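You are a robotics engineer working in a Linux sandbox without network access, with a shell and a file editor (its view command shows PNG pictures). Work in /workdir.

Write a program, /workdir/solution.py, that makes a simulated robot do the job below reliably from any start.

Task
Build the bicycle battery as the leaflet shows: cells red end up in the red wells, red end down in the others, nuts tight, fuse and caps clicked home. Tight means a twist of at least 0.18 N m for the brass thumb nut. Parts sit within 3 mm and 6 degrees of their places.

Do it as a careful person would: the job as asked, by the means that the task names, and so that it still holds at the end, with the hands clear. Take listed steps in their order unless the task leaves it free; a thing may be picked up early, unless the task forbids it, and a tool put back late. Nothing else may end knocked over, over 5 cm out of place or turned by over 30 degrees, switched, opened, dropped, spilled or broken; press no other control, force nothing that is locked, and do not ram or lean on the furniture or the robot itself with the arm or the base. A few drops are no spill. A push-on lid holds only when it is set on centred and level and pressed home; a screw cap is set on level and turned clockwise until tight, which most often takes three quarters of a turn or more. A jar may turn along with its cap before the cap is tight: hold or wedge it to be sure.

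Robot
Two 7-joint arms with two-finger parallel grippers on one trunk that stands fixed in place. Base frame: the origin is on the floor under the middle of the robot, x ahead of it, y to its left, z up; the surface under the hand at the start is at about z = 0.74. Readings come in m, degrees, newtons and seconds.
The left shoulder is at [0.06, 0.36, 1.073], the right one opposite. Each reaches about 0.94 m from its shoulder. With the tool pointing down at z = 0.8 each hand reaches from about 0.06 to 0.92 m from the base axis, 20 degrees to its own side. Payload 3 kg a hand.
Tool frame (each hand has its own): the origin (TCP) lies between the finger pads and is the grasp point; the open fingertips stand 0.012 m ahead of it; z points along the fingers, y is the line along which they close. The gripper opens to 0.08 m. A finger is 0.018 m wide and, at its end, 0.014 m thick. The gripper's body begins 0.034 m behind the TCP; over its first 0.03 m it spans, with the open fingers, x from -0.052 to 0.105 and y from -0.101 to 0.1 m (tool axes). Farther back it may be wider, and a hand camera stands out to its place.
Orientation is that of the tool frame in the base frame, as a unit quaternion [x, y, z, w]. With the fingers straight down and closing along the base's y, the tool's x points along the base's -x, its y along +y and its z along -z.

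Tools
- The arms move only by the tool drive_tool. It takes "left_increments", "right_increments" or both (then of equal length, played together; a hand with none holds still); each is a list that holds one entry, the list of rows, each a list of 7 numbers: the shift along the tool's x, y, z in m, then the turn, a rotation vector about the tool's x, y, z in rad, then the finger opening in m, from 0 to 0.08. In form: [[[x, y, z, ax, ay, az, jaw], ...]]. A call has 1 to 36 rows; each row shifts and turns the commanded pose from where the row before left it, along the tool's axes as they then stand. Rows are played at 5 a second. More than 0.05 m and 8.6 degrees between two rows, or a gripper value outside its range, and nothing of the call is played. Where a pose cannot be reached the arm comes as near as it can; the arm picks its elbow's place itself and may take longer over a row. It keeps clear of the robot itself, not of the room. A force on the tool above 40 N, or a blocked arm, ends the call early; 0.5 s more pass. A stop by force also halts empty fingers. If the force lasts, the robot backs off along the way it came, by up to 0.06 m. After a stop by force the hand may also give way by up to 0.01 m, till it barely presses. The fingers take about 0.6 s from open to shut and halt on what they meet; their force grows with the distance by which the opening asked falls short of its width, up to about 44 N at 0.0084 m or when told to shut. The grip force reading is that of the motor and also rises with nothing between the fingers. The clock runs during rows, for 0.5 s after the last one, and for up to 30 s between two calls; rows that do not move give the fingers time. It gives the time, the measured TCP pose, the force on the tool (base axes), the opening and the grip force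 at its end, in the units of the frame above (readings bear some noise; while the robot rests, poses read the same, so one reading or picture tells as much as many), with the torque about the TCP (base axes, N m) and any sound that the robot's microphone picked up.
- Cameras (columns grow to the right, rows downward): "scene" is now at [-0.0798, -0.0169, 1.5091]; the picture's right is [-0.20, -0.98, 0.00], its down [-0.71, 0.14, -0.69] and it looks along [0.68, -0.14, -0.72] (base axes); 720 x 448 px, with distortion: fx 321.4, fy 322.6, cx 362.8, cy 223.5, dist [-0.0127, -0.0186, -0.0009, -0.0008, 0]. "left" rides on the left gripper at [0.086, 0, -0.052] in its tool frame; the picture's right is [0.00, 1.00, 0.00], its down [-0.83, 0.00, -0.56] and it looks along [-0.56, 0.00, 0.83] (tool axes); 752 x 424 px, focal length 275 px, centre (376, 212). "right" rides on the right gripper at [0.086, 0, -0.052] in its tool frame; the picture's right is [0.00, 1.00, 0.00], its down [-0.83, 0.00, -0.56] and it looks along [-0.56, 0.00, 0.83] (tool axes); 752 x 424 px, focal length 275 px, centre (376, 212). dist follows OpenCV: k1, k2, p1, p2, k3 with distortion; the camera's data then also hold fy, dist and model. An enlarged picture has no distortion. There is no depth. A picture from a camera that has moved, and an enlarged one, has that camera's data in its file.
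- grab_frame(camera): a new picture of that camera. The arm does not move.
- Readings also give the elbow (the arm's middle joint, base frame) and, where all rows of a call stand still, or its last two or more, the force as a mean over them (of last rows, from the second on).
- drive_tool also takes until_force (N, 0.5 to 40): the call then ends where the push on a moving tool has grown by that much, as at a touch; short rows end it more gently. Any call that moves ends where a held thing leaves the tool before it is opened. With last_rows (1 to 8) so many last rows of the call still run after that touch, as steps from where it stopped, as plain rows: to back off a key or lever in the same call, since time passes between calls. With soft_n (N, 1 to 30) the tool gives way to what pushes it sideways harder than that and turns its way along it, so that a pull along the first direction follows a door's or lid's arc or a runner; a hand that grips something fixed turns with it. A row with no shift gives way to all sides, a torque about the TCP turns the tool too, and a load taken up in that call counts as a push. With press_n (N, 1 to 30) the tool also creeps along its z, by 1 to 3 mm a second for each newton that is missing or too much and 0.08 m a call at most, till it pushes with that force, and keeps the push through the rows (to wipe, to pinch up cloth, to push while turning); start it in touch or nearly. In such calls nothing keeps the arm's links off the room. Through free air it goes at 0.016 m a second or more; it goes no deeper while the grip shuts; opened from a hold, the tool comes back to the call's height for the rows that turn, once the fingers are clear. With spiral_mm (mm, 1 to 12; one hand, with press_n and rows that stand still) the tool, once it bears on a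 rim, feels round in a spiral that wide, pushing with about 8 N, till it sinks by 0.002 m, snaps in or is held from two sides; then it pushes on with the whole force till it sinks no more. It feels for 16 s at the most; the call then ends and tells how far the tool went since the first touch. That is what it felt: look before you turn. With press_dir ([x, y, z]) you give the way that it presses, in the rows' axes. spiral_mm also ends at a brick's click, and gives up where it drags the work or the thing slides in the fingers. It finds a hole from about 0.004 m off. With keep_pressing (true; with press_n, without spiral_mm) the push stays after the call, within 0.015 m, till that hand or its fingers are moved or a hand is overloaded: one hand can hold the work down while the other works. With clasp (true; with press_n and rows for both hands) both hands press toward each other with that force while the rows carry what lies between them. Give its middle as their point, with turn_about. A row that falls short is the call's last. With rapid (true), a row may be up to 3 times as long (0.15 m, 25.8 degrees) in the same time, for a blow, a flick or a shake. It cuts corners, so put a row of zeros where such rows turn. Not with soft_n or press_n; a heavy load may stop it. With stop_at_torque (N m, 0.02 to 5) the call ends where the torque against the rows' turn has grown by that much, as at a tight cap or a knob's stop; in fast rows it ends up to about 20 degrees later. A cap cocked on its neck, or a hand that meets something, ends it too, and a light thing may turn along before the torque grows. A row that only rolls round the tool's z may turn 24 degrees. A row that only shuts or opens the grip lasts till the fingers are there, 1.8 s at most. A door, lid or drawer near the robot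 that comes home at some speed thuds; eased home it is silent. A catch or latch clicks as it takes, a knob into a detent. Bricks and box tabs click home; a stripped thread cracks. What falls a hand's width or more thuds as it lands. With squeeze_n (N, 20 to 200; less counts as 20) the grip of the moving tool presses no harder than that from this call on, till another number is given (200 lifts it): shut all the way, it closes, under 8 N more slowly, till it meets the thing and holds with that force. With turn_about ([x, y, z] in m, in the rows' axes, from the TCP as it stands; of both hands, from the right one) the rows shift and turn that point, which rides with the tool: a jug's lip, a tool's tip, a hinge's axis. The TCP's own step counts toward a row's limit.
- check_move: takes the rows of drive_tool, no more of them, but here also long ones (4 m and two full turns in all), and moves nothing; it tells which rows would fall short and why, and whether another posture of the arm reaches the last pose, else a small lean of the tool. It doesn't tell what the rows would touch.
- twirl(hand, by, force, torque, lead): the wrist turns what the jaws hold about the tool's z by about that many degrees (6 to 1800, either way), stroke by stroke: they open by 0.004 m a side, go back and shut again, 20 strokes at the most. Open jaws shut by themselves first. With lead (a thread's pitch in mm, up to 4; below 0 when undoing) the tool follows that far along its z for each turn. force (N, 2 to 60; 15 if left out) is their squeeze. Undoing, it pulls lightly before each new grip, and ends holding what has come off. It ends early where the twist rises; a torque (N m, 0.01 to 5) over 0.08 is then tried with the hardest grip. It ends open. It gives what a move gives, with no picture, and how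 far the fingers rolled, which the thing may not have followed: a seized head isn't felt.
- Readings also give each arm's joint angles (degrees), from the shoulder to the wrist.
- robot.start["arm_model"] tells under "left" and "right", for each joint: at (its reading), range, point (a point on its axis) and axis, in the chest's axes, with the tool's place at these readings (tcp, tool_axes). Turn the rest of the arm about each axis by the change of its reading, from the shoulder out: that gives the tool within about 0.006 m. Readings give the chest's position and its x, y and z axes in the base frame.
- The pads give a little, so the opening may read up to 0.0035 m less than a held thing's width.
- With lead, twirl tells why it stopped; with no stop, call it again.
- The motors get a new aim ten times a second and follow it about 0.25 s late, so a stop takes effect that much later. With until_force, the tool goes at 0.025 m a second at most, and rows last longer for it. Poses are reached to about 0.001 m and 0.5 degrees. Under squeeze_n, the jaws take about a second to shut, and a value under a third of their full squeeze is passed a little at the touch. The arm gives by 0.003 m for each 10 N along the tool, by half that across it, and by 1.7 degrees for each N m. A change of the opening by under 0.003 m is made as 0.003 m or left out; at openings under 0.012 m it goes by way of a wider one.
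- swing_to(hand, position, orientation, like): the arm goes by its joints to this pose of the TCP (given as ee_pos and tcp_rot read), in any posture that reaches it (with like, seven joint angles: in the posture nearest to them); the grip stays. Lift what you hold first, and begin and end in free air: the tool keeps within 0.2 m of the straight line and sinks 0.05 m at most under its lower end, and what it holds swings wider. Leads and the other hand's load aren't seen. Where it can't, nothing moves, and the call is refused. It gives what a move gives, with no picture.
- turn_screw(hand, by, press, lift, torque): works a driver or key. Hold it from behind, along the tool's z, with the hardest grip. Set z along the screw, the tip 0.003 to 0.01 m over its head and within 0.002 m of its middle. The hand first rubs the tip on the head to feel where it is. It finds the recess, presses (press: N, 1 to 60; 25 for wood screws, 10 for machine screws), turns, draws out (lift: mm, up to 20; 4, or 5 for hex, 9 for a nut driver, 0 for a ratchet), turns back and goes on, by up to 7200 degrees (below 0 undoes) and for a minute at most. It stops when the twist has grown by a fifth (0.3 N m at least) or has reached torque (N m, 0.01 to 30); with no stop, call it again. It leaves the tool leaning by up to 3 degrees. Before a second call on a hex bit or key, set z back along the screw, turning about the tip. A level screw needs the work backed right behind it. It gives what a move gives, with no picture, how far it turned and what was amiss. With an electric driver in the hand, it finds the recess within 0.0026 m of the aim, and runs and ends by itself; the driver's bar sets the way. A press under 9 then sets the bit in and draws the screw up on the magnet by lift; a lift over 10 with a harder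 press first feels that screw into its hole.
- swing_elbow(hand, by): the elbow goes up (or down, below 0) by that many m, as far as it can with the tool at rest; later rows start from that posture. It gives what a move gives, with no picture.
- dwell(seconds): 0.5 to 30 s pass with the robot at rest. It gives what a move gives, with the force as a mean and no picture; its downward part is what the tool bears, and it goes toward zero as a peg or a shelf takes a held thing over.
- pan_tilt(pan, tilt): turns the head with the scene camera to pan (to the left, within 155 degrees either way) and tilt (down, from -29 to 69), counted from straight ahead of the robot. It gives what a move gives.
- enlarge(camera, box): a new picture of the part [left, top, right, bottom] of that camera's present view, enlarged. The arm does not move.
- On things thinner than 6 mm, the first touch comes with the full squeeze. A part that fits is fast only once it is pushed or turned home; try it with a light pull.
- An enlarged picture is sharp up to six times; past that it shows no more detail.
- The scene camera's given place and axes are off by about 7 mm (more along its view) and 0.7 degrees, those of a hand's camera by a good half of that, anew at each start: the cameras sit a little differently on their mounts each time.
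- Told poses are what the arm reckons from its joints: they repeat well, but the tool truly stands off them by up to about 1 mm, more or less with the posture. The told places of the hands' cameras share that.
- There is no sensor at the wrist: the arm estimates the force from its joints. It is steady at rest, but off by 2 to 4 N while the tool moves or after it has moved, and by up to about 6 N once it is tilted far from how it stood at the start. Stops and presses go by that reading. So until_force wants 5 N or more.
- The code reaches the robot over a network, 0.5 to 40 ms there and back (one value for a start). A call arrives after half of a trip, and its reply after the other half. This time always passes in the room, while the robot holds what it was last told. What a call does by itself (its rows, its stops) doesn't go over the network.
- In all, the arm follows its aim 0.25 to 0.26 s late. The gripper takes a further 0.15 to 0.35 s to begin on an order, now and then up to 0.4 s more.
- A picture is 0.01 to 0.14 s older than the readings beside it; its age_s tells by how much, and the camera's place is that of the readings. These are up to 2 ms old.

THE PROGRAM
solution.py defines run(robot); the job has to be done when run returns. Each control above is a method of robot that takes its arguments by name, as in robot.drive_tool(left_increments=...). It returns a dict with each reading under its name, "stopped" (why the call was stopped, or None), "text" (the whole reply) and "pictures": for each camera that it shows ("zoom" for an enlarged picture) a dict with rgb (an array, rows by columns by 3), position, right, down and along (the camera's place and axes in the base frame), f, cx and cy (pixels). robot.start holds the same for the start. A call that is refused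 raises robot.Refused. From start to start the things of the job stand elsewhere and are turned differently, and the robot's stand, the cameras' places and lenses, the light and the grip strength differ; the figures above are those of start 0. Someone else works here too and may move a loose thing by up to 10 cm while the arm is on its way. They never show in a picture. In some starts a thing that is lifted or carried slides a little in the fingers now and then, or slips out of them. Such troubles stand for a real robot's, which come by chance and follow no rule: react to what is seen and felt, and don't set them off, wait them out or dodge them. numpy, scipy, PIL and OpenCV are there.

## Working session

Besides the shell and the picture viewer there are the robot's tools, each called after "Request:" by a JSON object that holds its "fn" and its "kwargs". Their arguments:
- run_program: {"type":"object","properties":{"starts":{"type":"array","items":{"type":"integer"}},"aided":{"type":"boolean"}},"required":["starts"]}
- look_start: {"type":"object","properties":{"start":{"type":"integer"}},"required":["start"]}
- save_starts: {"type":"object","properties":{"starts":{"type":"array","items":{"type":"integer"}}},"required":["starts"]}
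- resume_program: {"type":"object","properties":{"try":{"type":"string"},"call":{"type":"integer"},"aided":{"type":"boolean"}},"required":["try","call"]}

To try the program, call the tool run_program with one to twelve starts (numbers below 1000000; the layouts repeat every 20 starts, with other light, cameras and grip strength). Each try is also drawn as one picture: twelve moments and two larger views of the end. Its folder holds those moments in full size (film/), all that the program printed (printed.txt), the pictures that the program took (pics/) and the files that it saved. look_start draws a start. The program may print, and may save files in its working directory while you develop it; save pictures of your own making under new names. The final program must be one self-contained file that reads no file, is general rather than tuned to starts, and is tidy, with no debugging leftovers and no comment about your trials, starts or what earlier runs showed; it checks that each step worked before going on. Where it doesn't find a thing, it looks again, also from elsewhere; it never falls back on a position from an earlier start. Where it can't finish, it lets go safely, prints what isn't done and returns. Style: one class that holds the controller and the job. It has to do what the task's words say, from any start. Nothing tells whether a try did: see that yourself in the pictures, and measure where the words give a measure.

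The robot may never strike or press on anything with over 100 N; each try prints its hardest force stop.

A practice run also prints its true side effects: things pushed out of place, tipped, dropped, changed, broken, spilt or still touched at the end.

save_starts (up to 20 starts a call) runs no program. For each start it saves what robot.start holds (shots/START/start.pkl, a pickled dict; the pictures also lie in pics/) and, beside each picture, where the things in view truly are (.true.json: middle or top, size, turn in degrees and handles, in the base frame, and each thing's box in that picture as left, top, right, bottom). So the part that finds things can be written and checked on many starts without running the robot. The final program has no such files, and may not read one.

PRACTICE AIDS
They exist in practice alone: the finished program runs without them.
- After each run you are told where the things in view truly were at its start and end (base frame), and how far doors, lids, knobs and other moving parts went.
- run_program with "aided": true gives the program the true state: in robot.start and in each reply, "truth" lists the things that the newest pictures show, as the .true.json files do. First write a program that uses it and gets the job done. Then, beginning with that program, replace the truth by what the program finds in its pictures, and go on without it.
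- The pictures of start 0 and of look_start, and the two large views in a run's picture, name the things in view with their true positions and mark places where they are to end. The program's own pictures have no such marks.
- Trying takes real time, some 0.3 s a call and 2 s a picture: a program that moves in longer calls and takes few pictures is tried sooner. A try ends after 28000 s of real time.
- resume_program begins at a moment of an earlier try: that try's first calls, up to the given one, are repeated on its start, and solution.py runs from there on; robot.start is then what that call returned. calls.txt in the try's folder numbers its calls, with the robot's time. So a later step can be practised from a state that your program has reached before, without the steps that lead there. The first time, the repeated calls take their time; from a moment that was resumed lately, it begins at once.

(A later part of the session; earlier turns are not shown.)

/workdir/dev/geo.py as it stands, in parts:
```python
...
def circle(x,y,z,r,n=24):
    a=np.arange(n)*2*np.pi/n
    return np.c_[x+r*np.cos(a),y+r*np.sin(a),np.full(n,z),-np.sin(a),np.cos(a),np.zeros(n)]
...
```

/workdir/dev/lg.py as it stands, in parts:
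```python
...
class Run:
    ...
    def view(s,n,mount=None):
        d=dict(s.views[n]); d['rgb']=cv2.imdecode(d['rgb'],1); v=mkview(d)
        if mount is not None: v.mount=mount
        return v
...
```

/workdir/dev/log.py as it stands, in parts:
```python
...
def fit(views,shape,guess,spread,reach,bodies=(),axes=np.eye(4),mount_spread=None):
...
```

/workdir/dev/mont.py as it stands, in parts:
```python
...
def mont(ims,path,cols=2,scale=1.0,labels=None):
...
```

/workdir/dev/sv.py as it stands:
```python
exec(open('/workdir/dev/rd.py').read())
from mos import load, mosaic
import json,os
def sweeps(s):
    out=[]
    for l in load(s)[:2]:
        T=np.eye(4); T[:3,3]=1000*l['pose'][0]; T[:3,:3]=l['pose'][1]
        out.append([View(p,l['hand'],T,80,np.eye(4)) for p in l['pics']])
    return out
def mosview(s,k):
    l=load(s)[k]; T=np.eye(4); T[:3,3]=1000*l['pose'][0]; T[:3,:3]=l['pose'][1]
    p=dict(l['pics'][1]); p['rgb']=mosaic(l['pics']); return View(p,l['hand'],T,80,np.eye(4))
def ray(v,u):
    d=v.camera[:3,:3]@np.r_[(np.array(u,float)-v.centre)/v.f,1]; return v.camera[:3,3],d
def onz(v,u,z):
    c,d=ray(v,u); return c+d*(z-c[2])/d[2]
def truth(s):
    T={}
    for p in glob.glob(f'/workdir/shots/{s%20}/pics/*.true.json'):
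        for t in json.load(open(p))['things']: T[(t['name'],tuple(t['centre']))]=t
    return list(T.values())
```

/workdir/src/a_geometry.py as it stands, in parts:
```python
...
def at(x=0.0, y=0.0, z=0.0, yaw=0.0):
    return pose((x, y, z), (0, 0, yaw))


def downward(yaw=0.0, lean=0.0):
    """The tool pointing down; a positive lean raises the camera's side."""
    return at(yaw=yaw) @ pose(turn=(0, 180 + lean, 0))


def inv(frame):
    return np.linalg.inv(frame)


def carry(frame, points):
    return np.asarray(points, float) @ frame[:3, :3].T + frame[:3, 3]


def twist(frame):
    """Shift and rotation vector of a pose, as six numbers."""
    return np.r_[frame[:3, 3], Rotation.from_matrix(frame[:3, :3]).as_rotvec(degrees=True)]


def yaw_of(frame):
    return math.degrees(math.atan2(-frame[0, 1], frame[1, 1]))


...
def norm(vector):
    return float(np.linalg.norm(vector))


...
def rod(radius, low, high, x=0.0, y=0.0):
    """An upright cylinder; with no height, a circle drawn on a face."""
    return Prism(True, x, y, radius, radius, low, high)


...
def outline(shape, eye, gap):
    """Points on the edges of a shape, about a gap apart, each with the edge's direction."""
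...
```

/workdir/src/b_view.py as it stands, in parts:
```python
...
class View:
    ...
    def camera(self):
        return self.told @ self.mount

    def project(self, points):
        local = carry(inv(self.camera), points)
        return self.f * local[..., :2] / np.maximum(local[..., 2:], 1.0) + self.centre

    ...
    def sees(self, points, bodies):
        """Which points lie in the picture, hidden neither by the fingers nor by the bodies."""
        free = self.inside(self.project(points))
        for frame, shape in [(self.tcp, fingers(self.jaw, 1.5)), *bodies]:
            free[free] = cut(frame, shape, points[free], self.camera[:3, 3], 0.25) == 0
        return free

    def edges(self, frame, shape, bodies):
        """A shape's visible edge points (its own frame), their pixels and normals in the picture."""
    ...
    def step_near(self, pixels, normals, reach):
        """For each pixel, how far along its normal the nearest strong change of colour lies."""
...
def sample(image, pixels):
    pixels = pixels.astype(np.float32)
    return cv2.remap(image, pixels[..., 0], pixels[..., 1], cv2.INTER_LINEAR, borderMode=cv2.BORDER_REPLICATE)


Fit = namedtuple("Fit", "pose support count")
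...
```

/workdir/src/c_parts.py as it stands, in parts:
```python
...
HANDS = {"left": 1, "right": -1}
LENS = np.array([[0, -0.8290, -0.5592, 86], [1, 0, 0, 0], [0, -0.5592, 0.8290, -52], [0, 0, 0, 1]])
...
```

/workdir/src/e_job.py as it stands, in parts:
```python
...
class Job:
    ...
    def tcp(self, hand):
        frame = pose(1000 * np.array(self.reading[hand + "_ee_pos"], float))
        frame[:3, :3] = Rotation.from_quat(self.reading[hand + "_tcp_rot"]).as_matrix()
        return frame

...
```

```bash
cd /workdir; sed '/Traceback/,$d' runs/017_start0/printed.txt | cut -c1-215 | grep -v ">> \[.stopped"
```

```text
[515s c3]    swing left [5.6, -48.8, -28.4, 135.9, -21.1, 89.4, 16.6] -> [-36.9, -41.4, 0.3, 137.3, -0.2, 83.8, -6.5]
[525s c16] identify 6s missing {} base (array([ 638.47, -197.6 ]), -105.1)
      lea52(960,-149) cov78(767,-148) fus97(550,-280) cap97(540,-50) nut94(458,54) nut92(533,46) cap92(555,-103)
      fit#0 take v10 s=0.86 n=153 d=[-0.14 -0.96 -0.66] r=[-0.01 -0.38 -0.01]
      play c19 lower right ok=True {'until_force': 10} z=780.3 err=[-0.25  0.04  0.34] rot=[0.3  0.13 0.04] F=[0.2, -1.4, 1.8] T=[0.18, 0.06, 0.06] jaw=37.4 None
      fit#1 take v11 s=0.74 n=341 d=[-0.27 -0.26  0.71] r=[-0.1  -0.03  0.01]
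      play c21 lower right ok=True {'until_force': 7} z=754.7 err=[ 0.12  0.9  -0.27] rot=[-0.11  0.04 -0.1 ] F=[0.4, -0.4, 1.2] T=[-0.01, 0.21, 0.03] jaw=37.4 None
[544s c21] GRASP fuse right at [ 549.97 -280.8   742.67] tilt 90 slant 20 grip [ 0.  0. 10.] q [-19.  35.  31. 141.  36. -13. -66.]
      play c22 grasp right ok=True {'squeeze_n': 40} z=754.8 err=[0.1 0.  0.1] rot=[0. 0. 0.] F=[0.2, -0.7, 1.2] T=[0.01, 0.18, 0.0] jaw=17.5 None
      fit#2 grasp v12 s=0.46 n=134 d=[-0.94  1.69  0.15] r=[0.05 7.1  0.13]
[547s c24] SET DOWN fuse
      play c26 lower right ok=True {'until_force': 10} z=766.1 err=[ 0.83 -0.89 -0.88] rot=[-0.06  0.14  0.13] F=[-1.2, -0.4, 1.0] T=[0.07, -0.02, -0.05] jaw=17.5 None
      play c27 set_down right ok=True {'until_force': 6} z=754.9 err=[0.83 0.21 0.92] rot=[ 0.08 -0.26 -0.38] F=[-0.4, 0.8, 1.8] T=[-0.05, -0.07, 0.04] jaw=17.5 None
      fit#3 take v13 s=0.94 n=142 d=[1.49 4.41 0.89] r=[ 0.01 13.47 -0.  ]
      play c34 lower left ok=True {'until_force': 10} z=779.6 err=[ 0.62 -0.21 -0.25] rot=[-0.    0.37  0.08] F=[1.5, 0.5, 2.8] T=[0.16, 0.05, 0.04] jaw=30.7 None
      fit#4 take v14 s=0.65 n=354 d=[ 0.39 -0.37 -0.68] r=[0.02 0.05 0.  ]
      play c36 lower left ok=True {'until_force': 7} z=755.2 err=[-0.69 -0.13  0.35] rot=[ 0.19 -0.06  0.29] F=[1.4, 1.1, 1.0] T=[-0.04, 0.0, 0.13] jaw=30.7 None
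[583s c36] GRASP fuse left at [487.75 249.68 742.82] tilt 90 slant 45 grip [ 0.    0.   17.89] q [-17.  40.  22. 119.  12.  62.  26.]
      play c37 grasp left ok=True {'squeeze_n': 40} z=755.3 err=[ 0.  -0.1  0.1] rot=[-0.22 -0.34 -0.18] F=[1.3, 1.1, 1.4] T=[0.04, -0.01, 0.11] jaw=17.8 None
      fit#5 grasp v15 s=0.94 n=151 d=[-0.11 -0.24 -0.11] r=[ 0.1   0.09 -0.01]
[587s c39] INSERT fuse [0. 0.] cost 1.5 lift 4.0 slant 45 held [-10.66  -0.32   7.11]
      fit#6 measure_load v16 s=0.59 n=150 d=[ 0.15  0.4  -0.09] r=[-0.01 -0.16 -0.07]
      fit#7 measure_load v16 s=0.81 n=160 d=[ 0.93  0.2  -0.95] r=[3.28 0.07 0.01]
      fit#8 locate_battery v17 s=0.90 n=385 d=[-0.45  1.15 -0.47] r=[-0.02  0.01  0.03]
      fit#9 locate_battery v17 s=0.98 n=256 d=[-0.1  -0.03 -0.01] r=[-0.02  0.    0.  ]
      play c44 lower left ok=True {'until_force': 10} z=856.2 err=[-0.7   0.37 -0.91] rot=[0.03 0.2  0.25] F=[-1.3, -2.3, 0.3] T=[0.3, -0.17, 0.31] jaw=17.8 None
      fit#10 locate_battery v18 s=0.82 n=799 d=[-0.18 -0.03 -0.13] r=[-0.01  0.02  0.2 ]
      fit#11 locate_battery v18 s=0.88 n=259 d=[-0.12 -0.07  0.05] r=[-0.    0.   -0.09]
      play c50 insert left ok=False {'until_force': 18} z=848.6 err=[ 0.5  -0.95 11.09] rot=[ 0.25 -0.44  0.29] F=[-0.1, -1.2, -1.3] T=[0.14, 0.04, 0.26] jaw=17.8 stopped in row 11 (left hand): the force on the tool
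      fit#12 measure_load v19 s=0.82 n=92 d=[0.08 0.15 0.09] r=[0.04 0.01 0.  ]
      fit#13 height_over_seat v20 s=0.76 n=83 d=[ 0.26 -0.87  2.25] r=[-0.14 -0.16 -0.08]
      fit#14 height_over_seat v20 s=0.75 n=83 d=[ 0.22 -0.87 -1.05] r=[-0.13 -0.2  -0.04]
[610s c56]    swing left [36.8, 37.9, 10.0, 88.7, -61.9, 27.5, 77.4] -> [62.5, 38.9, -21.9, 92.0, -31.8, 17.1, 62.1]
[618s c59]    swing right [14.3, -52.3, -33.3, 135.1, -25.7, 92.0, 21.9] -> [-36.8, -40.8, 0.2, 136.9, 0.1, 84.0, -6.4]
      fit#15 locate_battery v21 s=0.81 n=789 d=[ 0.52 -1.93  0.18] r=[0.   0.01 0.07]
      fit#16 locate_battery v21 s=0.82 n=310 d=[ 0.34 -0.16 -0.05] r=[ 0.01  0.01 -0.1 ]
      play c62 press right ok=False {'until_force': 18} z=861.5 err=[ 1.01 -0.05 17.1 ] rot=[ 0.21 -0.14 -0.16] F=[-1.5, -1.1, 1.3] T=[0.18, 0.1, 0.04] jaw=0.0 stopped in row 26 (right hand): the force on the tool c
      fit#17 height_over_seat v22 s=0.73 n=90 d=[ 0.11 -0.23  2.81] r=[ 0.68 -0.18  0.07]
      fit#18 height_over_seat v22 s=0.72 n=90 d=[ 0.08 -0.24 -0.44] r=[ 0.69 -0.23  0.04]
      fit#19 locate_battery v23 s=0.85 n=792 d=[-0.06  0.03  0.16] r=[ 0.    0.01 -0.05]
      fit#20 locate_battery v23 s=0.82 n=312 d=[ 0.1  -0.07 -0.02] r=[ 0.    0.01 -0.06]
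      >> ['heard: snap']
      play c67 press right ok=False {'until_force': 28} z=859.3 err=[ 3.24 -0.01 14.9 ] rot=[ 0.02 -0.7  -0.16] F=[-1.9, -0.8, 5.3] T=[0.04, 0.06, -0.04] jaw=0.0 stopped in row 29 (right hand): the force on the tool
      fit#21 height_over_seat v24 s=0.93 n=86 d=[ 0.73 -0.22  0.89] r=[ 0.15  0.07 -0.13]
      fit#22 height_over_seat v24 s=0.93 n=86 d=[ 0.69 -0.21 -2.35] r=[ 0.17  0.07 -0.13]
[639s c69] DONE fuse 15 base [ 638.3  -198.39] -104.9
      fit#23 take v25 s=0.95 n=231 d=[-0.52 -0.81  0.61] r=[ 0.01 -0.04  0.17]
      play c72 lower right ok=True {'until_force': 10} z=866.0 err=[ 0.66  0.14 -0.25] rot=[ 0.34 -0.1   0.02] F=[0.1, -0.5, 1.5] T=[0.12, 0.08, -0.12] jaw=78.0 None
      fit#24 take v26 s=0.96 n=462 d=[-0.06  0.08  0.04] r=[ 0.02 -0.03  0.01]
      play c74 lower right ok=True {'until_force': 7} z=841.7 err=[0.3  0.42 0.42] rot=[-0.18  0.11  0.03] F=[-0.2, -0.9, 0.5] T=[0.18, 0.12, -0.1] jaw=78.0 None
[647s c74] GRASP cover right at [ 766.14 -148.77  793.78] tilt 0 slant 0 grip [  0.   0. 101.] q [ -8.  56.  35.  76. -34.  58. -37.]
      play c75 grasp right ok=True {'squeeze_n': 40} z=841.9 err=[-0.4 -0.1  0.2] rot=[ 0.16 -0.03 -0.09] F=[-0.8, -1.2, 0.1] T=[0.15, 0.14, -0.2] jaw=59.5 None
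      fit#25 grasp v27 s=0.91 n=196 d=[-0.02 -0.28 -0.06] r=[ 0.14 -0.05 -0.08]
[652s c77] INSERT cover [0. 0.] cost 1.0 lift 0.0 slant 0 held [ 0.62 -0.54  0.68]
[655s c79]    swing right [-9.2, 44.1, 40.8, 68.0, -27.8, 77.4, -41.0] -> [16.0, 37.4, 0.9, 69.0, -0.4, 73.5, -53.5]
      fit#26 measure_load v28 s=0.89 n=197 d=[-0.14 -0.02  0.1 ] r=[-0.   -0.05  0.02]
      fit#27 locate_battery v29 s=0.95 n=349 d=[0.02 0.19 0.34] r=[-0.    0.02 -0.08]
      fit#28 locate_battery v29 s=0.92 n=117 d=[-0.09  0.03  0.07] r=[-0.    0.01  0.05]
      play c84 lower right ok=True {'until_force': 10} z=934.8 err=[ 1.36 -0.58 -0.78] rot=[-0.01  0.05  0.04] F=[-0.8, 0.6, -1.4] T=[0.02, 0.02, 0.18] jaw=59.5 None
      play c89 insert right ok=False {'until_force': 7} z=849.9 err=[ 0.56 -0.18  2.82] rot=[ 0.04 -0.2  -0.21] F=[-0.3, -0.2, 1.3] T=[0.04, 0.15, 0.18] jaw=59.5 stopped in row 23 (right hand): the force on the tool
      fit#29 height_over_seat v30 s=0.93 n=222 d=[ 0.17  0.36 -0.07] r=[-0.09  0.04  0.26]
      fit#30 height_over_seat v30 s=0.31 n=180 d=[-0.09  0.27 -0.07] r=[ 0.13 -0.07  0.1 ]
[674s c92] DONE cover 16 base [ 638.33 -198.2 ] -104.9
      fit#31 take v31 s=0.75 n=106 d=[ 0.34 -1.17 -1.11] r=[-0.01  0.   -0.  ]
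      play c95 lower right ok=True {'until_force': 10} z=778.2 err=[-0.    0.55  0.2 ] rot=[-0.23 -0.35 -0.03] F=[-0.5, -0.2, 1.0] T=[0.15, 0.07, 0.02] jaw=36.0 None
      fit#32 take v32 s=0.52 n=287 d=[-0.77 -0.55  2.3 ] r=[ 0.01  0.01 -0.01]
      play c97 lower right ok=True {'until_force': 7} z=754.8 err=[-0.03  0.2   0.11] rot=[ 0.11  0.05 -0.18] F=[1.0, 0.1, 0.9] T=[0.02, 0.24, 0.08] jaw=36.0 None
[684s c97] GRASP nut right at [457.33  52.7  747.09] tilt 0 slant 0 grip [ 0.   0.  13.5] q [ 40.  36.   6. 120.  -8.  24.   7.]
      play c98 grasp right ok=True {'squeeze_n': 40} z=754.8 err=[0. 0. 0.] rot=[ 0.  0. -0.] F=[1.0, -0.1, 1.0] T=[0.03, 0.24, 0.08] jaw=24.0 None
      fit#33 grasp v33 s=0.63 n=142 d=[ 1.48  0.38 -0.81] r=[-0.01  0.05  0.  ]
[688s c100] INSERT nut [74.  0.] cost 1.0 lift 4.5 slant 0 held [-1.2  -0.96  0.92]
      fit#34 measure_load v34 s=0.31 n=122 d=[-0.07 -0.11  0.1 ] r=[-0.01 -0.09  0.  ]
      fit#35 measure_load v34 s=0.63 n=114 d=[-1.04 -1.5  -0.22] r=[-0.53 -0.02 -0.  ]
      fit#36 measure_load v34 s=0.67 n=116 d=[-2.04 -1.47  0.1 ] r=[ 4.86 -0.12  0.01]
      fit#37 measure_load v34 s=0.43 n=114 d=[-1.19 -0.61 -0.11] r=[ 1.26 -0.2   0.  ]
      fit#38 measure_load v34 s=0.29 n=135 d=[-1.07  0.21 -0.65] r=[ 0.28 -0.23  0.  ]
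      fit#39 measure_load v34 s=0.37 n=115 d=[ 2.04 -0.33  1.13] r=[-3.4  -0.31 -0.01]
      fit#40 measure_load v34 s=0.25 n=134 d=[-0.22 -0.01  0.61] r=[3.36 0.15 0.01]
      fit#41 measure_load v34 s=0.21 n=133 d=[-1.17  0.03  0.51] r=[ 3.26 -0.18  0.01]
      fit#42 measure_load v34 s=0.33 n=133 d=[1.83 0.13 0.7 ] r=[2.28 0.26 0.01]
      fit#43 measure_load v34 s=0.21 n=140 d=[0.   0.   0.26] r=[-4.46  0.12 -0.01]
      fit#44 measure_load v34 s=0.23 n=132 d=[ 3.26  0.09 -0.33] r=[-0.01  0.34 -0.  ]
      fit#45 locate_battery v35 s=0.79 n=371 d=[ 0.34  0.54 -0.09] r=[-0.09 -0.02  0.35]
      fit#46 locate_battery v35 s=0.92 n=85 d=[-0.49 -0.45 -0.02] r=[-0.02  0.01 -0.39]
      play c104 lower right ok=True {'until_force': 10} z=880.8 err=[-0.18  0.75  0.47] rot=[-0.14  0.31  0.09] F=[-0.5, -0.6, 0.5] T=[0.02, 0.11, 0.02] jaw=24.0 None
      fit#47 locate_battery v36 s=0.80 n=314 d=[ 0.03  0.11 -0.16] r=[-0.05 -0.01  0.04]
      fit#48 locate_battery v36 s=0.96 n=49 d=[-0.51  0.06  0.02] r=[-0.   -0.   -0.42]
      play c107 insert right ok=False {'until_force': 6} z=876.1 err=[-0.1  -0.36  9.27] rot=[-0.02 -0.15  0.11] F=[-0.3, -0.5, -0.2] T=[0.09, 0.11, -0.01] jaw=24.0 stopped in row 4 (right hand): the force on the to
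      play c108 screw_down right ok=False {'stop_at_torque': 0.12} z=876.1 err=[ 2.41 -2.2   2.14] rot=[  2.49  -0.03 112.75] F=[-0.6, -0.5, 0.5] T=[0.34, 0.13, 0.1] jaw=24.0 stopped in row 4 (right hand): the torqu
[699s c108] TIGHTEN q7 -145.1
      fit#49 locate_battery v37 s=0.80 n=376 d=[ 0.06 -0.19  0.02] r=[-0.1  -0.03 -0.17]
      fit#50 locate_battery v37 s=0.88 n=80 d=[-0.63 -0.07 -0.01] r=[-0.02 -0.01 -0.46]
[700s c110] after stop yaw 157.7 T [0.32, 0.13, 0.07] F [-0.6, -0.6, 0.0] base [ 638.76 -197.74] -104.7
      fit#51 locate_battery v38 s=0.81 n=421 d=[-0.06 -0.06  0.07] r=[-0.11 -0.   -0.07]
      fit#52 locate_battery v38 s=0.83 n=66 d=[-0.47  0.23 -0.06] r=[-0.02 -0.01 -0.26]
[703s c113] step yaw 153.8 T [0.3, 0.11, 0.08] F [-0.9, -0.8, 0.2] base [ 638.71 -197.8 ] -104.8
      fit#53 locate_battery v39 s=0.84 n=417 d=[-0.18 -0.2   0.21] r=[-0.09 -0.01  0.03]
      fit#54 locate_battery v39 s=0.87 n=92 d=[-0.57  0.26 -0.05] r=[-0.02 -0.01 -0.31]
[705s c116] step yaw 149.7 T [0.22, 0.22, 0.05] F [-0.4, -0.4, -0.6] base [ 638.52 -198.  ] -104.7
      fit#55 locate_battery v40 s=0.87 n=402 d=[ 0.24 -0.1   0.18] r=[-0.1  -0.01 -0.07]
      fit#56 locate_battery v40 s=0.88 n=88 d=[-0.49  0.18 -0.05] r=[-0.01 -0.01 -0.25]
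[708s c119] step yaw 145.9 T [0.11, 0.22, 0.1] F [-0.5, 0.9, -0.9] base [ 638.77 -198.1 ] -104.8
      fit#57 locate_battery v41 s=0.87 n=384 d=[-0.1   0.2   0.19] r=[-0.09  0.01 -0.01]
      fit#58 locate_battery v41 s=0.83 n=89 d=[-0.48  0.09 -0.02] r=[-0.01 -0.01 -0.28]
[711s c122] step yaw 142.0 T [0.11, 0.09, 0.24] F [-1.2, 0.7, -0.3] base [ 638.67 -197.9 ] -104.8
      fit#59 locate_battery v42 s=0.89 n=370 d=[-0.17  0.19  0.11] r=[-0.08  0.01 -0.05]
      fit#60 locate_battery v42 s=0.82 n=88 d=[-0.36  0.02 -0.04] r=[-0.01 -0.   -0.19]
[713s c125] step yaw 137.9 T [0.15, 0.22, 0.15] F [0.4, -0.4, -0.2] base [ 638.49 -197.71] -104.9
      fit#61 locate_battery v43 s=0.87 n=347 d=[ 0.18 -0.04  0.2 ] r=[-0.07  0.02 -0.06]
      fit#62 locate_battery v43 s=0.89 n=85 d=[-0.33  0.05  0.03] r=[-0.01 -0.   -0.09]
[716s c128] step yaw 133.8 T [0.08, 0.24, 0.05] F [1.6, 0.1, 0.5] base [ 638.67 -197.75] -104.9
      fit#63 locate_battery v44 s=0.69 n=335 d=[ 0.33 -0.45  0.26] r=[-0.02  0.01  0.23]
      fit#64 locate_battery v44 s=0.84 n=81 d=[-0.68  0.42 -0.01] r=[-0.01 -0.   -0.32]
[719s c131] step yaw 129.7 T [0.1, 0.13, 0.09] F [1.6, 1.8, 1.2] base [ 639.  -198.2] -104.7
      fit#65 locate_battery v45 s=0.73 n=306 d=[0.02 0.06 0.12] r=[-0.01  0.    0.03]
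      fit#66 locate_battery v45 s=0.61 n=110 d=[ 0.21 -0.16  0.  ] r=[-0.01  0.    0.29]
[721s c134] step yaw 125.7 T [0.18, 0.2, 0.12] F [2.6, 1.0, 1.1] base [ 639.02 -198.14] -104.7
```

```bash
cd /workdir; python3 dev/lg.py 017 31 32 33 36 47 v36
```

```text
(no output)
```

View /workdir/v/a.png

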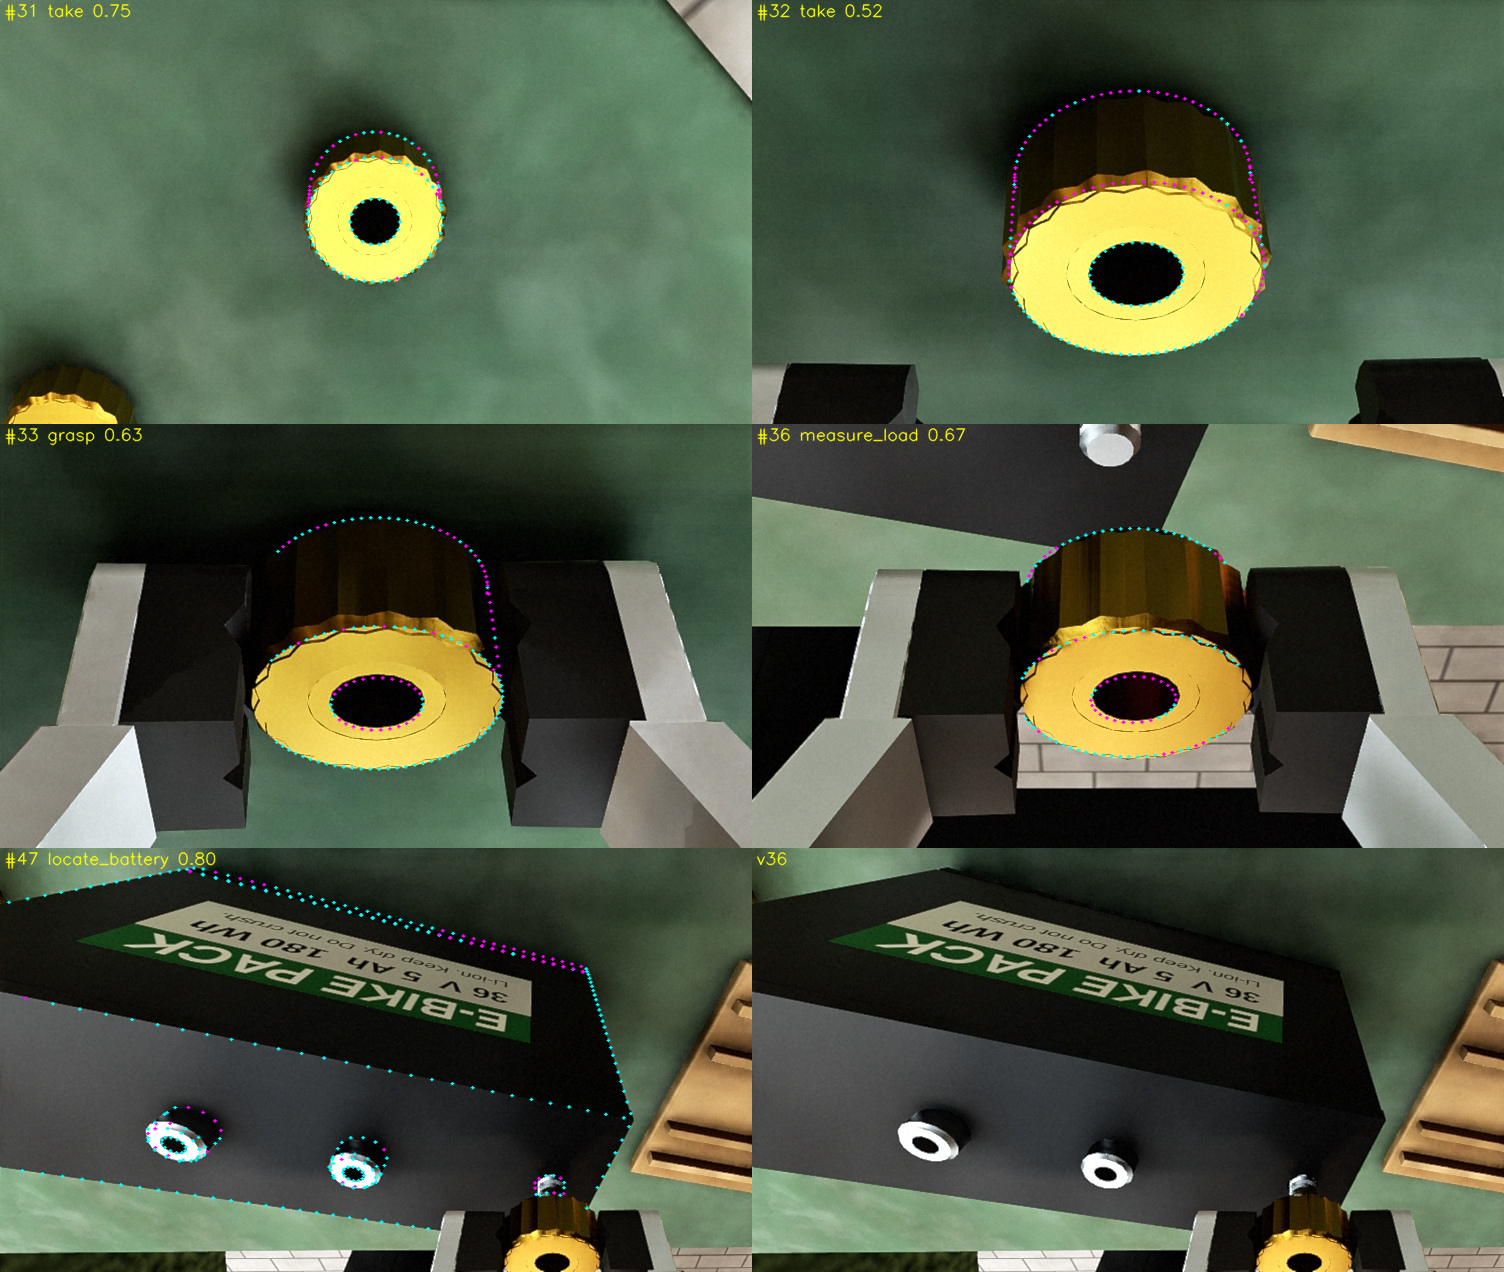

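```bash
cd /workdir; cat > /tmp/t.py <<'E'
exec(open('/workdir/dev/lg.py').read())
R=Run('017')
print([t for t in truth(0) if 'nut' in t['name'] or 'cap' in t['name']][:3])
ims=[]
for n in (31,32,33):
    v=R.view(n)
    # hole only
    sh=[rod(4.3,12,12)]
    p=at(457.5,53,740)
    for reach in (4,1): f=fit([v],sh,p,(3,3,.001,.001,.001,.001),reach); p=f.pose
    print(n,p[:3,3],f.support, v.f/norm(v.camera[:3,3]-p[:3,3]))
    g=np.mgrid[-16:16:.064,-16:16:.064].transpose(1,2,0); P=np.dstack([g+p[:2,3],np.full(g.shape[:2],752.)])
    im=sample(v.rgb,v.project(P)); im=np.clip(im,0,255).astype(np.uint8).copy()
    for r in (4.3,11.5,12): 
        for a in np.arange(0,360,6): cv2.circle(im,(int(250+r/.064*np.cos(np.radians(a))),int(250+r/.064*np.sin(np.radians(a)))),1,(255,0,255),-1)
    ims.append(im)
    for r0 in (4.3,11.5):
        a=np.radians(np.arange(0,360,10)); pts=carry(p,np.c_[r0*np.cos(a),r0*np.sin(a),12+0*a]); px=v.project(pts); p2=v.project(carry(p,np.c_[(r0+.1)*np.cos(a),(r0+.1)*np.sin(a),12+0*a])); d=p2-px; L=np.linalg.norm(d,axis=1)
        off,ok=v.step_near(px,d/L[:,None],5); print('  ',r0,np.round(r0+off/L*.1,1))
mont(ims,'/workdir/v/a.png',cols=3,scale=1,labels=['','',''])
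E
python3 /tmp/t.py
```

```text
[]
31 [457.7   52.81 740.  ] 1.0 5.460260866356379
   4.3 [4.2 4.2 4.2 4.2 4.2 4.3 4.2 4.2 4.2 4.2 4.2 4.3 4.3 4.2 4.2 4.2 4.3 4.2 4.2 4.2 4.2 4.2 4.2 4.2 4.2 4.2 4.2 4.3 4.3 4.3 4.2 4.2 4.2 4.2 4.3 4.2]
   11.5 [11.6 11.7 11.5 11.6 11.6 11.7 11.5 11.7 11.6 11.7 11.5 11.6 11.5 11.6 11.5 11.5 11.3 12.3 11.5 12.3 11.2 11.5 11.2 11.5 11.2 12.3 11.4 11.6 11.5 11.6 11.5 11.6 11.6 11.6 11.6 11.6]
32 [458.24  53.61 740.  ] 1.0 9.732196276042034
   4.3 [4.4 4.3 4.4 4.3 4.3 4.3 4.3 4.4 4.3 4.4 4.3 4.4 4.4 4.4 4.4 4.3 4.4 4.3 4.4 4.3 4.4 4.3 4.3 4.3 4.3 4.4 4.3 4.4 4.3 4.4 4.3 4.3 4.4 4.3 4.4 4.3]
   11.5 [11.6 11.8 11.8 11.8 11.8 11.8 11.9 11.8 11.8 11.8 11.7 11.7 11.6 11.6 11.5 11.6 11.4 11.6 11.3 11.6 11.2 11.6 11.2 11.6 11.2 11.6 11.2 11.6 11.2 11.6 11.7 11.6 11.4 11.7 11.5 11.7]
33 [458.92  53.2  740.  ] 1.0 9.102189061350549
   4.3 [4.4 4.3 4.3 4.3 4.3 4.4 4.3 4.4 4.4 4.4 4.3 4.4 4.4 4.4 4.4 4.3 4.4 4.3 4.4 4.3 4.3 4.3 4.3 4.4 4.3 4.4 4.3 4.4 4.3 4.4 4.4 4.4 4.4 4.3 4.4 4.3]
   11.5 [11.9 11.8 11.8 11.9 11.8 11.9 11.9 11.9 11.9 11.9 11.9 11.8 11.7 11.7 11.5 11.7 11.4 11.7 11.4 11.5 11.1 11.5 11.1 11.6 11.1 11.6 11.6 11.7 11.6 11.7 11.6 11.7 11.4 11.7 11.5 11.8]
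```

View /workdir/v/a.png

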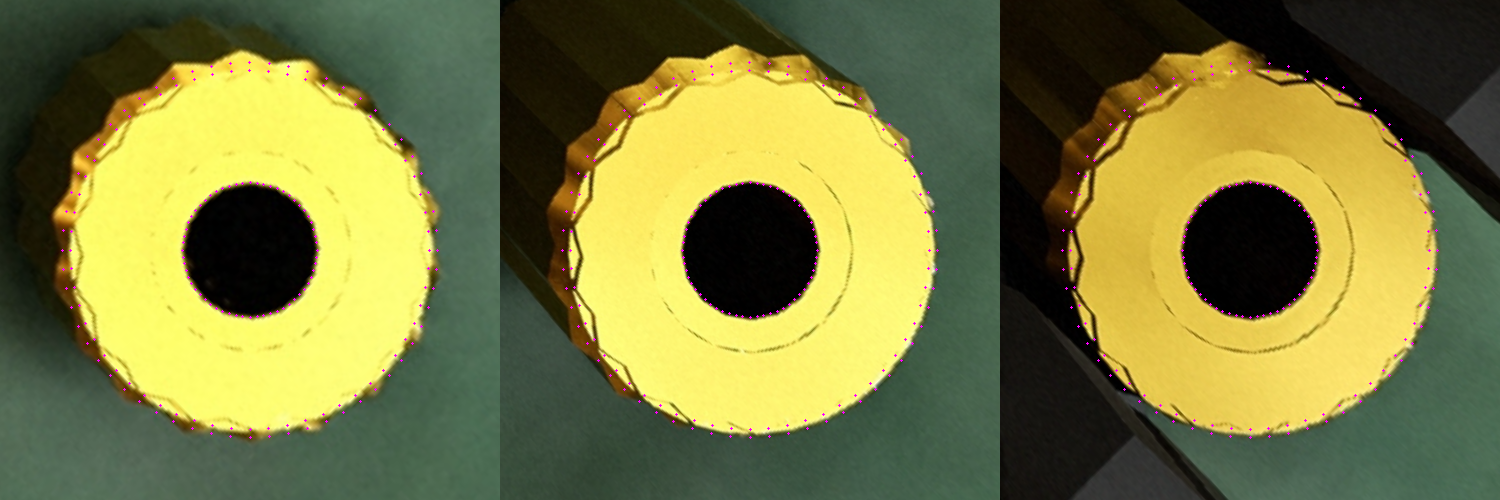

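```bash
cd /workdir; cat > dev/shapefit.py <<'E'
exec(open('/workdir/dev/lg.py').read())
from scipy.optimize import least_squares
def shapefit(views,frames,make,x0,names,spans=(8,6,4,3,3)):
    """frames(x)-> list of poses per view; make(x)->shape"""
    x=np.array(x0,float)
    for span in spans:
        obs=[]
        for k,v in enumerate(views):
            F=frames(x)[k]; sh=make(x); eye=carry(inv(F),v.camera[:3,3])
            for i,p in enumerate(sh):
                pts,al=outline([p],eye,1.0); free=v.sees(carry(F,pts),[(F,sh)])
                if not free.any(): continue
                px=v.project(carry(F,pts)); a=v.project(carry(F,pts+.1*al))-px; a/=np.linalg.norm(a,axis=1,keepdims=True); nr=np.c_[a[:,1],-a[:,0]]
                off,ok=v.step_near(px[free],nr[free],span); idx=np.flatnonzero(free)[ok]
                # store normalised coordinates
                u=np.c_[(pts[idx,0]-p.x)/p.half_x,(pts[idx,1]-p.y)/p.half_y,(pts[idx,2]-p.low)/max(p.high-p.low,1e-9)]
                obs.append((k,i,u,(px[free]+off[:,None]*nr[free])[ok],nr[idx]))
        def res(x,split=False):
            F=frames(x); sh=make(x); out=[]
            for k,i,u,t,n in obs:
                p=sh[i]; pts=np.c_[p.x+u[:,0]*p.half_x,p.y+u[:,1]*p.half_y,p.low+u[:,2]*(p.high-p.low)]
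                out.append(((views[k].project(carry(F[k],pts))-t)*n).sum(1))
            return out if split else np.concatenate(out+[(x-x0)*.3])
        x=least_squares(res,x,loss='soft_l1',f_scale=1.).x
    print(dict(zip(names,np.round(x,2).tolist())))
    print([(o[0],o[1],len(r),round(float(np.median(np.abs(r))),2)) for o,r in zip(obs,res(x,True)) if len(r)])
    return x
E
cat > /tmp/t.py <<'E'
exec(open('/workdir/dev/shapefit.py').read())
R=Run('017')
V=[R.view(n) for n in (31,32,33,34)]
make=lambda x:[rod(x[0],x[1],x[2]),rod(x[3],x[4],x[4]),rod(x[5],x[6],x[6])]
def frames(x):
    g=at(x[9],x[10],740); return [at(x[7],x[8],740)]*2+[g,V[3].tcp@inv(V[2].tcp)@g]
x=shapefit(V,frames,make,[12.1,.6,11.4,11.6,12.6,4.3,12.6,457.5,52.8,458.2,52.6],'rb z0 z1 rd zd rh zh x y x y'.split())
ims=[]
for v,F in zip(V,frames(x)):
    im=u8(v); _,px,_=v.edges(F,make(x),[])
    for u in px: cv2.circle(im,tuple(np.round(u*16).astype(int)),18,(255,0,255),-1,cv2.LINE_AA,4)
    ims.append(im)
mont(ims,'/workdir/v/a.png',cols=2,scale=1,labels=['']*4)
print({t['name']:(t['size'],t['centre']) for s in range(6) for t in truth(s)})
E
python3 /tmp/t.py
```

```text
{'rb': 12.13, 'z0': 2.89, 'z1': 12.95, 'rd': 11.43, 'zd': 13.59, 'rh': 4.24, 'zh': 13.5, 'x': 457.24, 'y': 51.35}
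[(0, 0, 149, 1.11), (0, 1, 79, 0.44), (0, 2, 30, 0.36), (1, 0, 143, 1.06), (1, 1, 80, 0.42), (1, 2, 30, 0.35), (2, 0, 83, 1.4), (2, 1, 65, 0.24), (2, 2, 30, 0.15), (3, 0, 47, 1.56), (3, 1, 37, 1.34), (3, 2, 21, 0.81)]
{'battery base': ([0.176, 0.06, 0.122], [0.637, -0.082, 0.801]), 'lithium cell': ([0.021, 0.021, 0.07], [0.624, 0.126, 0.78]), 'cell holder': ([0.169, 0.052, 0.012], [0.449, -0.385, 0.751]), 'contact board': ([0.166, 0.048, 0.016], [0.584, -0.346, 0.765]), 'battery cover': ([0.176, 0.06, 0.114], [0.823, -0.313, 0.797]), 'spacer tube': ([0.016, 0.016, 0.036], [0.549, 0.163, 0.758])}
```

View /workdir/v/a.png

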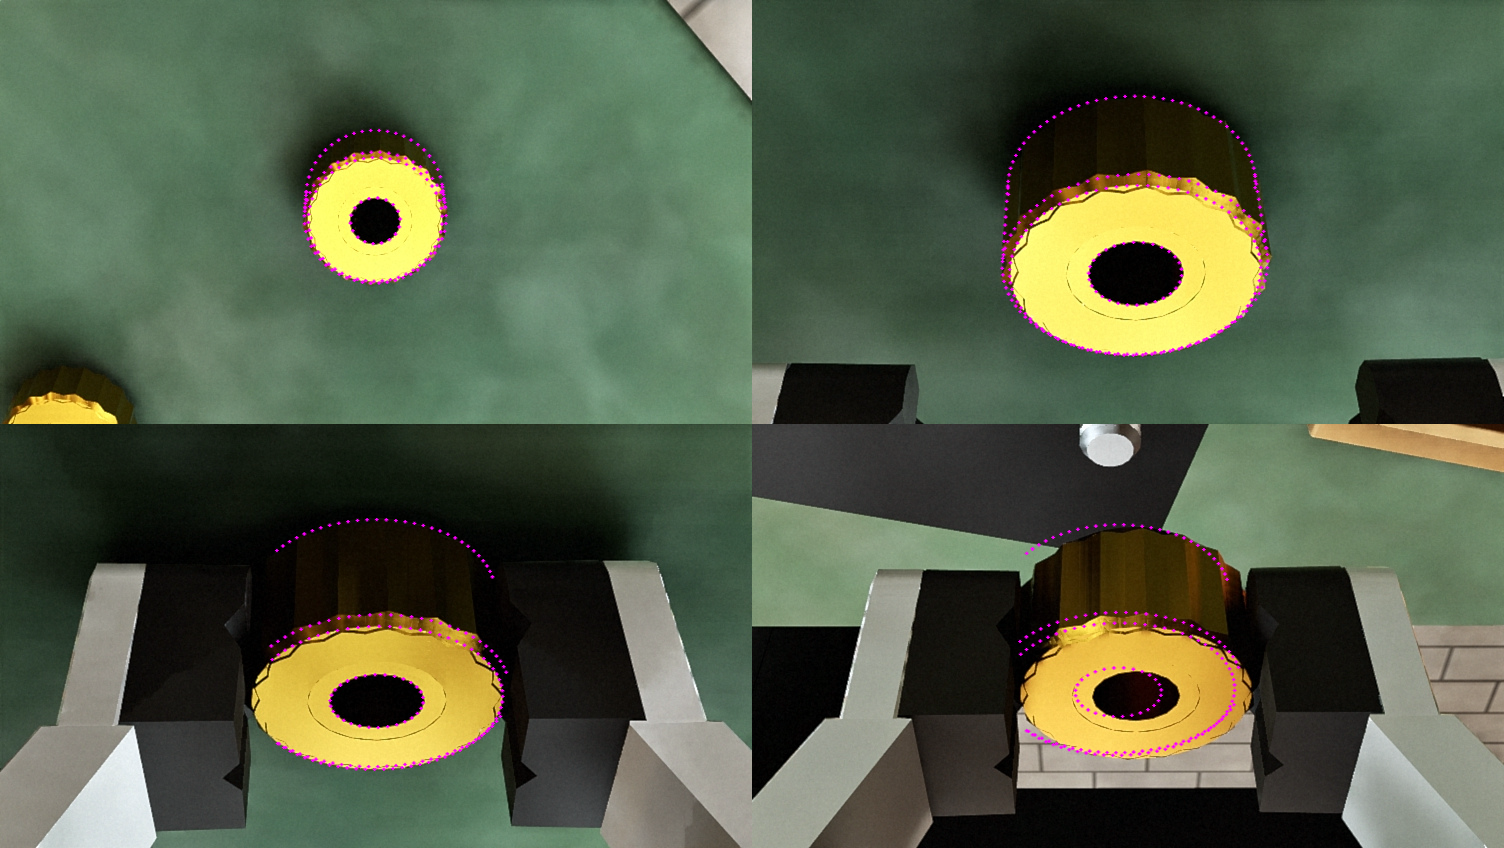

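```bash
cd /workdir; cat > /tmp/t.py <<'E'
exec(open('/workdir/dev/shapefit.py').read())
R=Run('017')
sh=[rod(12.1,.8,11.3),rod(11.43,12,12),rod(4.24,12,12)]
for n in range(31,46):
    v=R.view(n); g=v.tcp@downward(0)@at(z=-13)
    f=Fit(g,0,0)
    if n>32:
        for reach in (3,1): f=fit([v],sh[1:],f.pose,(2,2,2,.01,.01,.01),reach)
    print(n,R.views[n]['tag'],twist(inv(LENS)@inv(v.tcp)@v.told),'f',round(v.f,1),v.centre,'nut',(inv(v.tcp)@f.pose)[:3,3],round(f.support,2),f.count,v.jaw)
E
python3 /tmp/t.py
```

```text
31 take [-0.89 -1.17 -0.19 -0.21  0.06  0.07] f 1253.5 [364.1 428. ] nut [ 0.  0. 13.] 0 0 36.0
32 take [-0.74 -0.48 -0.47 -0.13  0.01  0.  ] f 1253.5 [350.4 -64.2] nut [-0.  0. 13.] 0 0 36.0
33 grasp [-0.82 -0.82 -0.35 -0.09 -0.05  0.14] f 1044.6 [ 345.1 -215.8] nut [ 0.97 -1.02 13.36] 0.98 95 24.0
34 measure_load [ 0.66 -0.63 -0.12 -0.25  0.04  0.03] f 963.8 [ 354.5 -182.7] nut [ 0.41  0.72 13.31] 0.92 91 24.0
35 locate_battery [ 0.56 -0.21 -0.2  -0.21  0.02  0.05] f 436.4 [596.  253.5] nut [ 0.  0. 13.] 0.0 0 24.0
36 locate_battery [ 0.88 -0.72 -0.15 -0.21 -0.03  0.03] f 395.3 [539.9 228. ] nut [ 0.98  0.84 13.03] 1.0 20 24.0
37 locate_battery [ 0.5  -0.95 -0.22 -0.24  0.   -0.02] f 445.1 [608.  153.2] nut [-0.42  0.48 13.57] 0.98 41 24.0
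38 locate_battery [ 0.5  -1.01 -0.43 -0.2   0.06  0.02] f 430.0 [587.3 149.7] nut [-0.84  0.63 13.82] 0.97 38 24.0
39 locate_battery [ 0.84 -0.78 -0.4  -0.21 -0.02  0.08] f 416.2 [568.4 144.9] nut [-0.66  0.78 13.53] 0.97 40 24.0
40 locate_battery [ 0.68 -1.13 -0.64 -0.2  -0.03  0.05] f 404.0 [551.7 142.5] nut [-0.38  0.62 13.6 ] 0.97 38 24.0
41 locate_battery [ 0.68 -0.91 -0.44 -0.18 -0.04  0.13] f 395.3 [539.9 140.4] nut [-1.08  0.51 14.02] 1.0 36 24.0
42 locate_battery [ 0.43 -1.03 -0.32 -0.27  0.01  0.07] f 387.3 [529.  136.2] nut [-1.39  0.44 14.23] 0.97 36 24.0
43 locate_battery [ 0.29 -1.27 -0.6  -0.29  0.01 -0.04] f 380.2 [519.3 132.7] nut [-0.9   0.4  13.95] 0.97 36 24.0
44 locate_battery [ 0.48 -1.23 -0.55 -0.25 -0.03  0.07] f 378.1 [508.2 132. ] nut [-1.    0.42 14.08] 0.94 35 24.0
45 locate_battery [ 0.43 -1.24 -0.43 -0.23 -0.06  0.05] f 377.4 [492.1 132.6] nut [-1.3   0.34 14.39] 0.97 35 24.0
```

```bash
cd /workdir; ls runs/017_start0/pics | tail -8; cat runs/017_start0/pics/$(ls runs/017_start0/pics | grep json | tail -1); echo; cat > /tmp/t.py <<'E'
exec(open('/workdir/dev/shapefit.py').read())
R=Run('016')
for h in HANDS:
    rows=[]
    for n in range(len(R.views)):
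        d=R.views[n]
        if d['hand']!=h: continue
        rows.append((n,d['told'][:3,3],d['tcp'],twist(inv(d['tcp'])@d['told']@inv(LENS)),d['told'][:3,3]-(d['tcp']@LENS)[:3,3],d['tag']))
    T=np.array([r[3] for r in rows]); W=np.array([r[4] for r in rows]); print(h,'tool frame mean',T.mean(0),'sd',T.std(0),'world mean',W.mean(0),'sd',W.std(0))
    for r in rows[8:26]: print(r[0],r[5][:6],r[1],r[2][:3,3],'yaw %.0f'%yaw_of(r[2]),r[4],r[3][3:])
E
python3 /tmp/t.py
```

```text
503_zoom.json
503_zoom.png
506_zoom.json
506_zoom.png
509_zoom.json
509_zoom.png
512_zoom.json
512_zoom.png
{"position": [0.6715, -0.3421, 0.9257], "right": [-0.8125, -0.583, -0.0002], "down": [-0.4746, 0.6613, 0.5809], "along": [-0.3386, 0.472, -0.814], "f": 377.4, "cx": 492.6, "cy": 133.1, "age_s": 0.026}
left tool frame mean [-0.16  0.34  0.3   0.01 -0.18  0.03] sd [0.38 0.26 0.22 0.05 0.05 0.05] world mean [ 0.05  0.43 -0.62] sd [0.24 0.25 0.26]
18 calibr [ 513.2 -197.2  950.7] [ 577.9 -140.7  899.6] yaw 41 [ 0.1  -0.12 -1.08] [ 0.02 -0.2   0.01]
19 calibr [ 513.7 -197.1 1061.4] [ 578.3 -140.4 1010. ] yaw 41 [ 0.05  0.07 -0.54] [ 0.03 -0.12  0.07]
20 take [643.6 114.6 949.3] [686.   39.5 897.8] yaw -60 [ 0.32  0.52 -0.59] [ 0.05 -0.17  0.07]
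21 take [642.9 115.8 891.6] [685.5  40.6 840.2] yaw -60 [ 0.12  0.62 -0.69] [ 0.02 -0.19 -0.01]
22 grasp [642.2 115.5 866.2] [685.4  40.3 815.3] yaw -60 [ 0.07  0.59 -0.69] [-0.05 -0.26  0.01]
23 peek [ 603.5 -110.3 1004.8] [ 626.1 -194.1  953.6] yaw -75 [-0.02  0.67 -0.56] [-0.04 -0.14 -0.  ]
24 peek [ 604.2 -110.  1004.9] [ 626.4 -194.3  954.9] yaw -75 [ 0.45  0.59 -0.79] [ 0.01 -0.21  0.07]
25 height [ 603.4 -108.5  943.2] [ 625.7 -193.5  894.7] yaw -75 [ 0.55  0.52 -0.91] [ 0.01 -0.22  0.05]
26 take [711.6 112.  949.6] [733.8  28.1 898.8] yaw -75 [ 0.39  0.62 -0.72] [ 0.09 -0.14  0.01]
27 take [711.9 110.8 890.8] [733.3  27.3 839.2] yaw -75 [ 0.52  0.64 -0.88] [ 0.02 -0.25  0.08]
28 grasp [710.9 111.6 866.1] [733.2  27.8 814.9] yaw -75 [ 0.19  0.73 -0.7 ] [ 0.04 -0.2  -0.  ]
29 peek [ 578.3 -207.  1003.9] [ 638.7 -146.   952.7] yaw 45 [ 0.11 -0.05 -0.99] [ 0.01 -0.23  0.08]
30 height [ 574.  -210.7  945.9] [ 636.2 -148.5  898.2] yaw 45 [-0.02  0.15 -0.74] [-0.09 -0.17  0.  ]
58 take [685.7 183.6 949.1] [768.8 160.5 897.6] yaw -15 [-0.14  0.42 -0.5 ] [-0.   -0.15  0.08]
59 take [686.2 183.2 891. ] [769.5 160.9 839.7] yaw -15 [-0.16  0.31 -0.7 ] [-0.01 -0.15  0.01]
60 grasp [686.4 182.8 865. ] [769.4 160.6 813.8] yaw -15 [ 0.15  0.31 -0.82] [ 0.07 -0.18 -0.  ]
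61 peek [ 601.   -92.2 1003.9] [ 661.9 -153.2  952.7] yaw -45 [ 0.27  0.72 -1.  ] [ 0.   -0.21  0.09]
62 height [601.1 -90.9 948.8] [ 662.9 -151.7  898.3] yaw -45 [-0.06  0.28 -0.74] [-0.01 -0.14  0.03]
right tool frame mean [ 0.16 -0.77 -0.25 -0.02 -0.18  0.03] sd [0.48 0.48 0.24 0.05 0.04 0.04] world mean [ 0.05 -0.99 -0.05] sd [0.25 0.29 0.24]
13 calibr [ 639.9 -285.5  952.2] [ 623.2 -199.9  899.8] yaw 101 [ 0.7  -1.2   0.24] [-0.11 -0.18 -0.03]
14 calibr [ 639.3 -285.3 1062.1] [ 622.5 -199.5 1010.1] yaw 101 [ 0.62 -1.4  -0.11] [-0.03 -0.25  0.04]
31 take [623.   40.9 950. ] [697.   84.8 897.7] yaw 30 [ 0.06 -0.78 -0.2 ] [-0.05 -0.18 -0.02]
32 take [623.4  40.  892. ] [698.3  83.6 840.3] yaw 30 [ 0.06 -1.09 -0.01] [ 0.03 -0.16  0.02]
33 grasp [623.3  38.5 866.5] [697.4  83.4 814.7] yaw 30 [ 0.17 -1.33 -0.02] [-0.07 -0.19  0.02]
34 peek [ 559.5 -247.9 1004.8] [ 642.9 -224.4  953.2] yaw 15 [-0.05 -1.11  0.11] [-0.08 -0.11  0.02]
35 height [ 560.4 -247.8  949.4] [ 644.2 -225.   898.5] yaw 15 [ 0.04 -0.97 -0.03] [-0.02 -0.16  0.03]
36 take [695.8 -14.3 919.8] [744.9  72.6 900.9] yaw 60 [-0.16 -1.22 -0.19] [ 0.07 -0.18  0.1 ]
37 take [696.8 -16.4 857.5] [746.   70.  838.1] yaw 60 [ 0.18 -1.04  0.03] [ 0.   -0.1   0.03]
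38 grasp [696.1 -16.5 831.5] [745.3  70.3 812.1] yaw 60 [-0.1  -1.39 -0.45] [ 0.04 -0.24  0.09]
39 peek [ 561.3 -202.8  971.6] [ 656.5 -176.5  952.1] yaw 15 [-0.02 -0.87 -0.38] [-0.01 -0.22  0.03]
40 peek [ 527.2 -194.3  966.9] [ 613.  -243.1  950.1] yaw -30 [-0.08 -0.8  -0.28] [ 0.02 -0.21  0.05]
41 height [ 526.7 -194.   917.1] [ 612.3 -243.1  900.4] yaw -30 [ 0.1  -0.56 -0.33] [ 0.03 -0.14  0.08]
42 take [673.   66.5 918.6] [758.3 116.9 898.9] yaw 30 [ 0.05 -1.18 -0.15] [ 0.03 -0.2   0.07]
43 take [673.   64.  857.4] [758.2 114.1 838. ] yaw 30 [ 0.25 -0.97 -0.2 ] [ 0.08 -0.12 -0.01]
44 grasp [672.3  64.2 831.4] [757.7 114.8 812.7] yaw 30 [ 0.04 -1.23 -0.34] [ 0.04 -0.15  0.05]
45 peek [ 559.9 -204.1  970.6] [ 655.4 -177.9  952. ] yaw 15 [-0.06 -0.77  0.03] [ 0.02 -0.23  0.04]
46 peek [ 657.5 -277.2  969.1] [ 657.4 -177.1  951.3] yaw 90 [ 0.08 -1.25 -0.31] [-0.05 -0.28  0.14]
```

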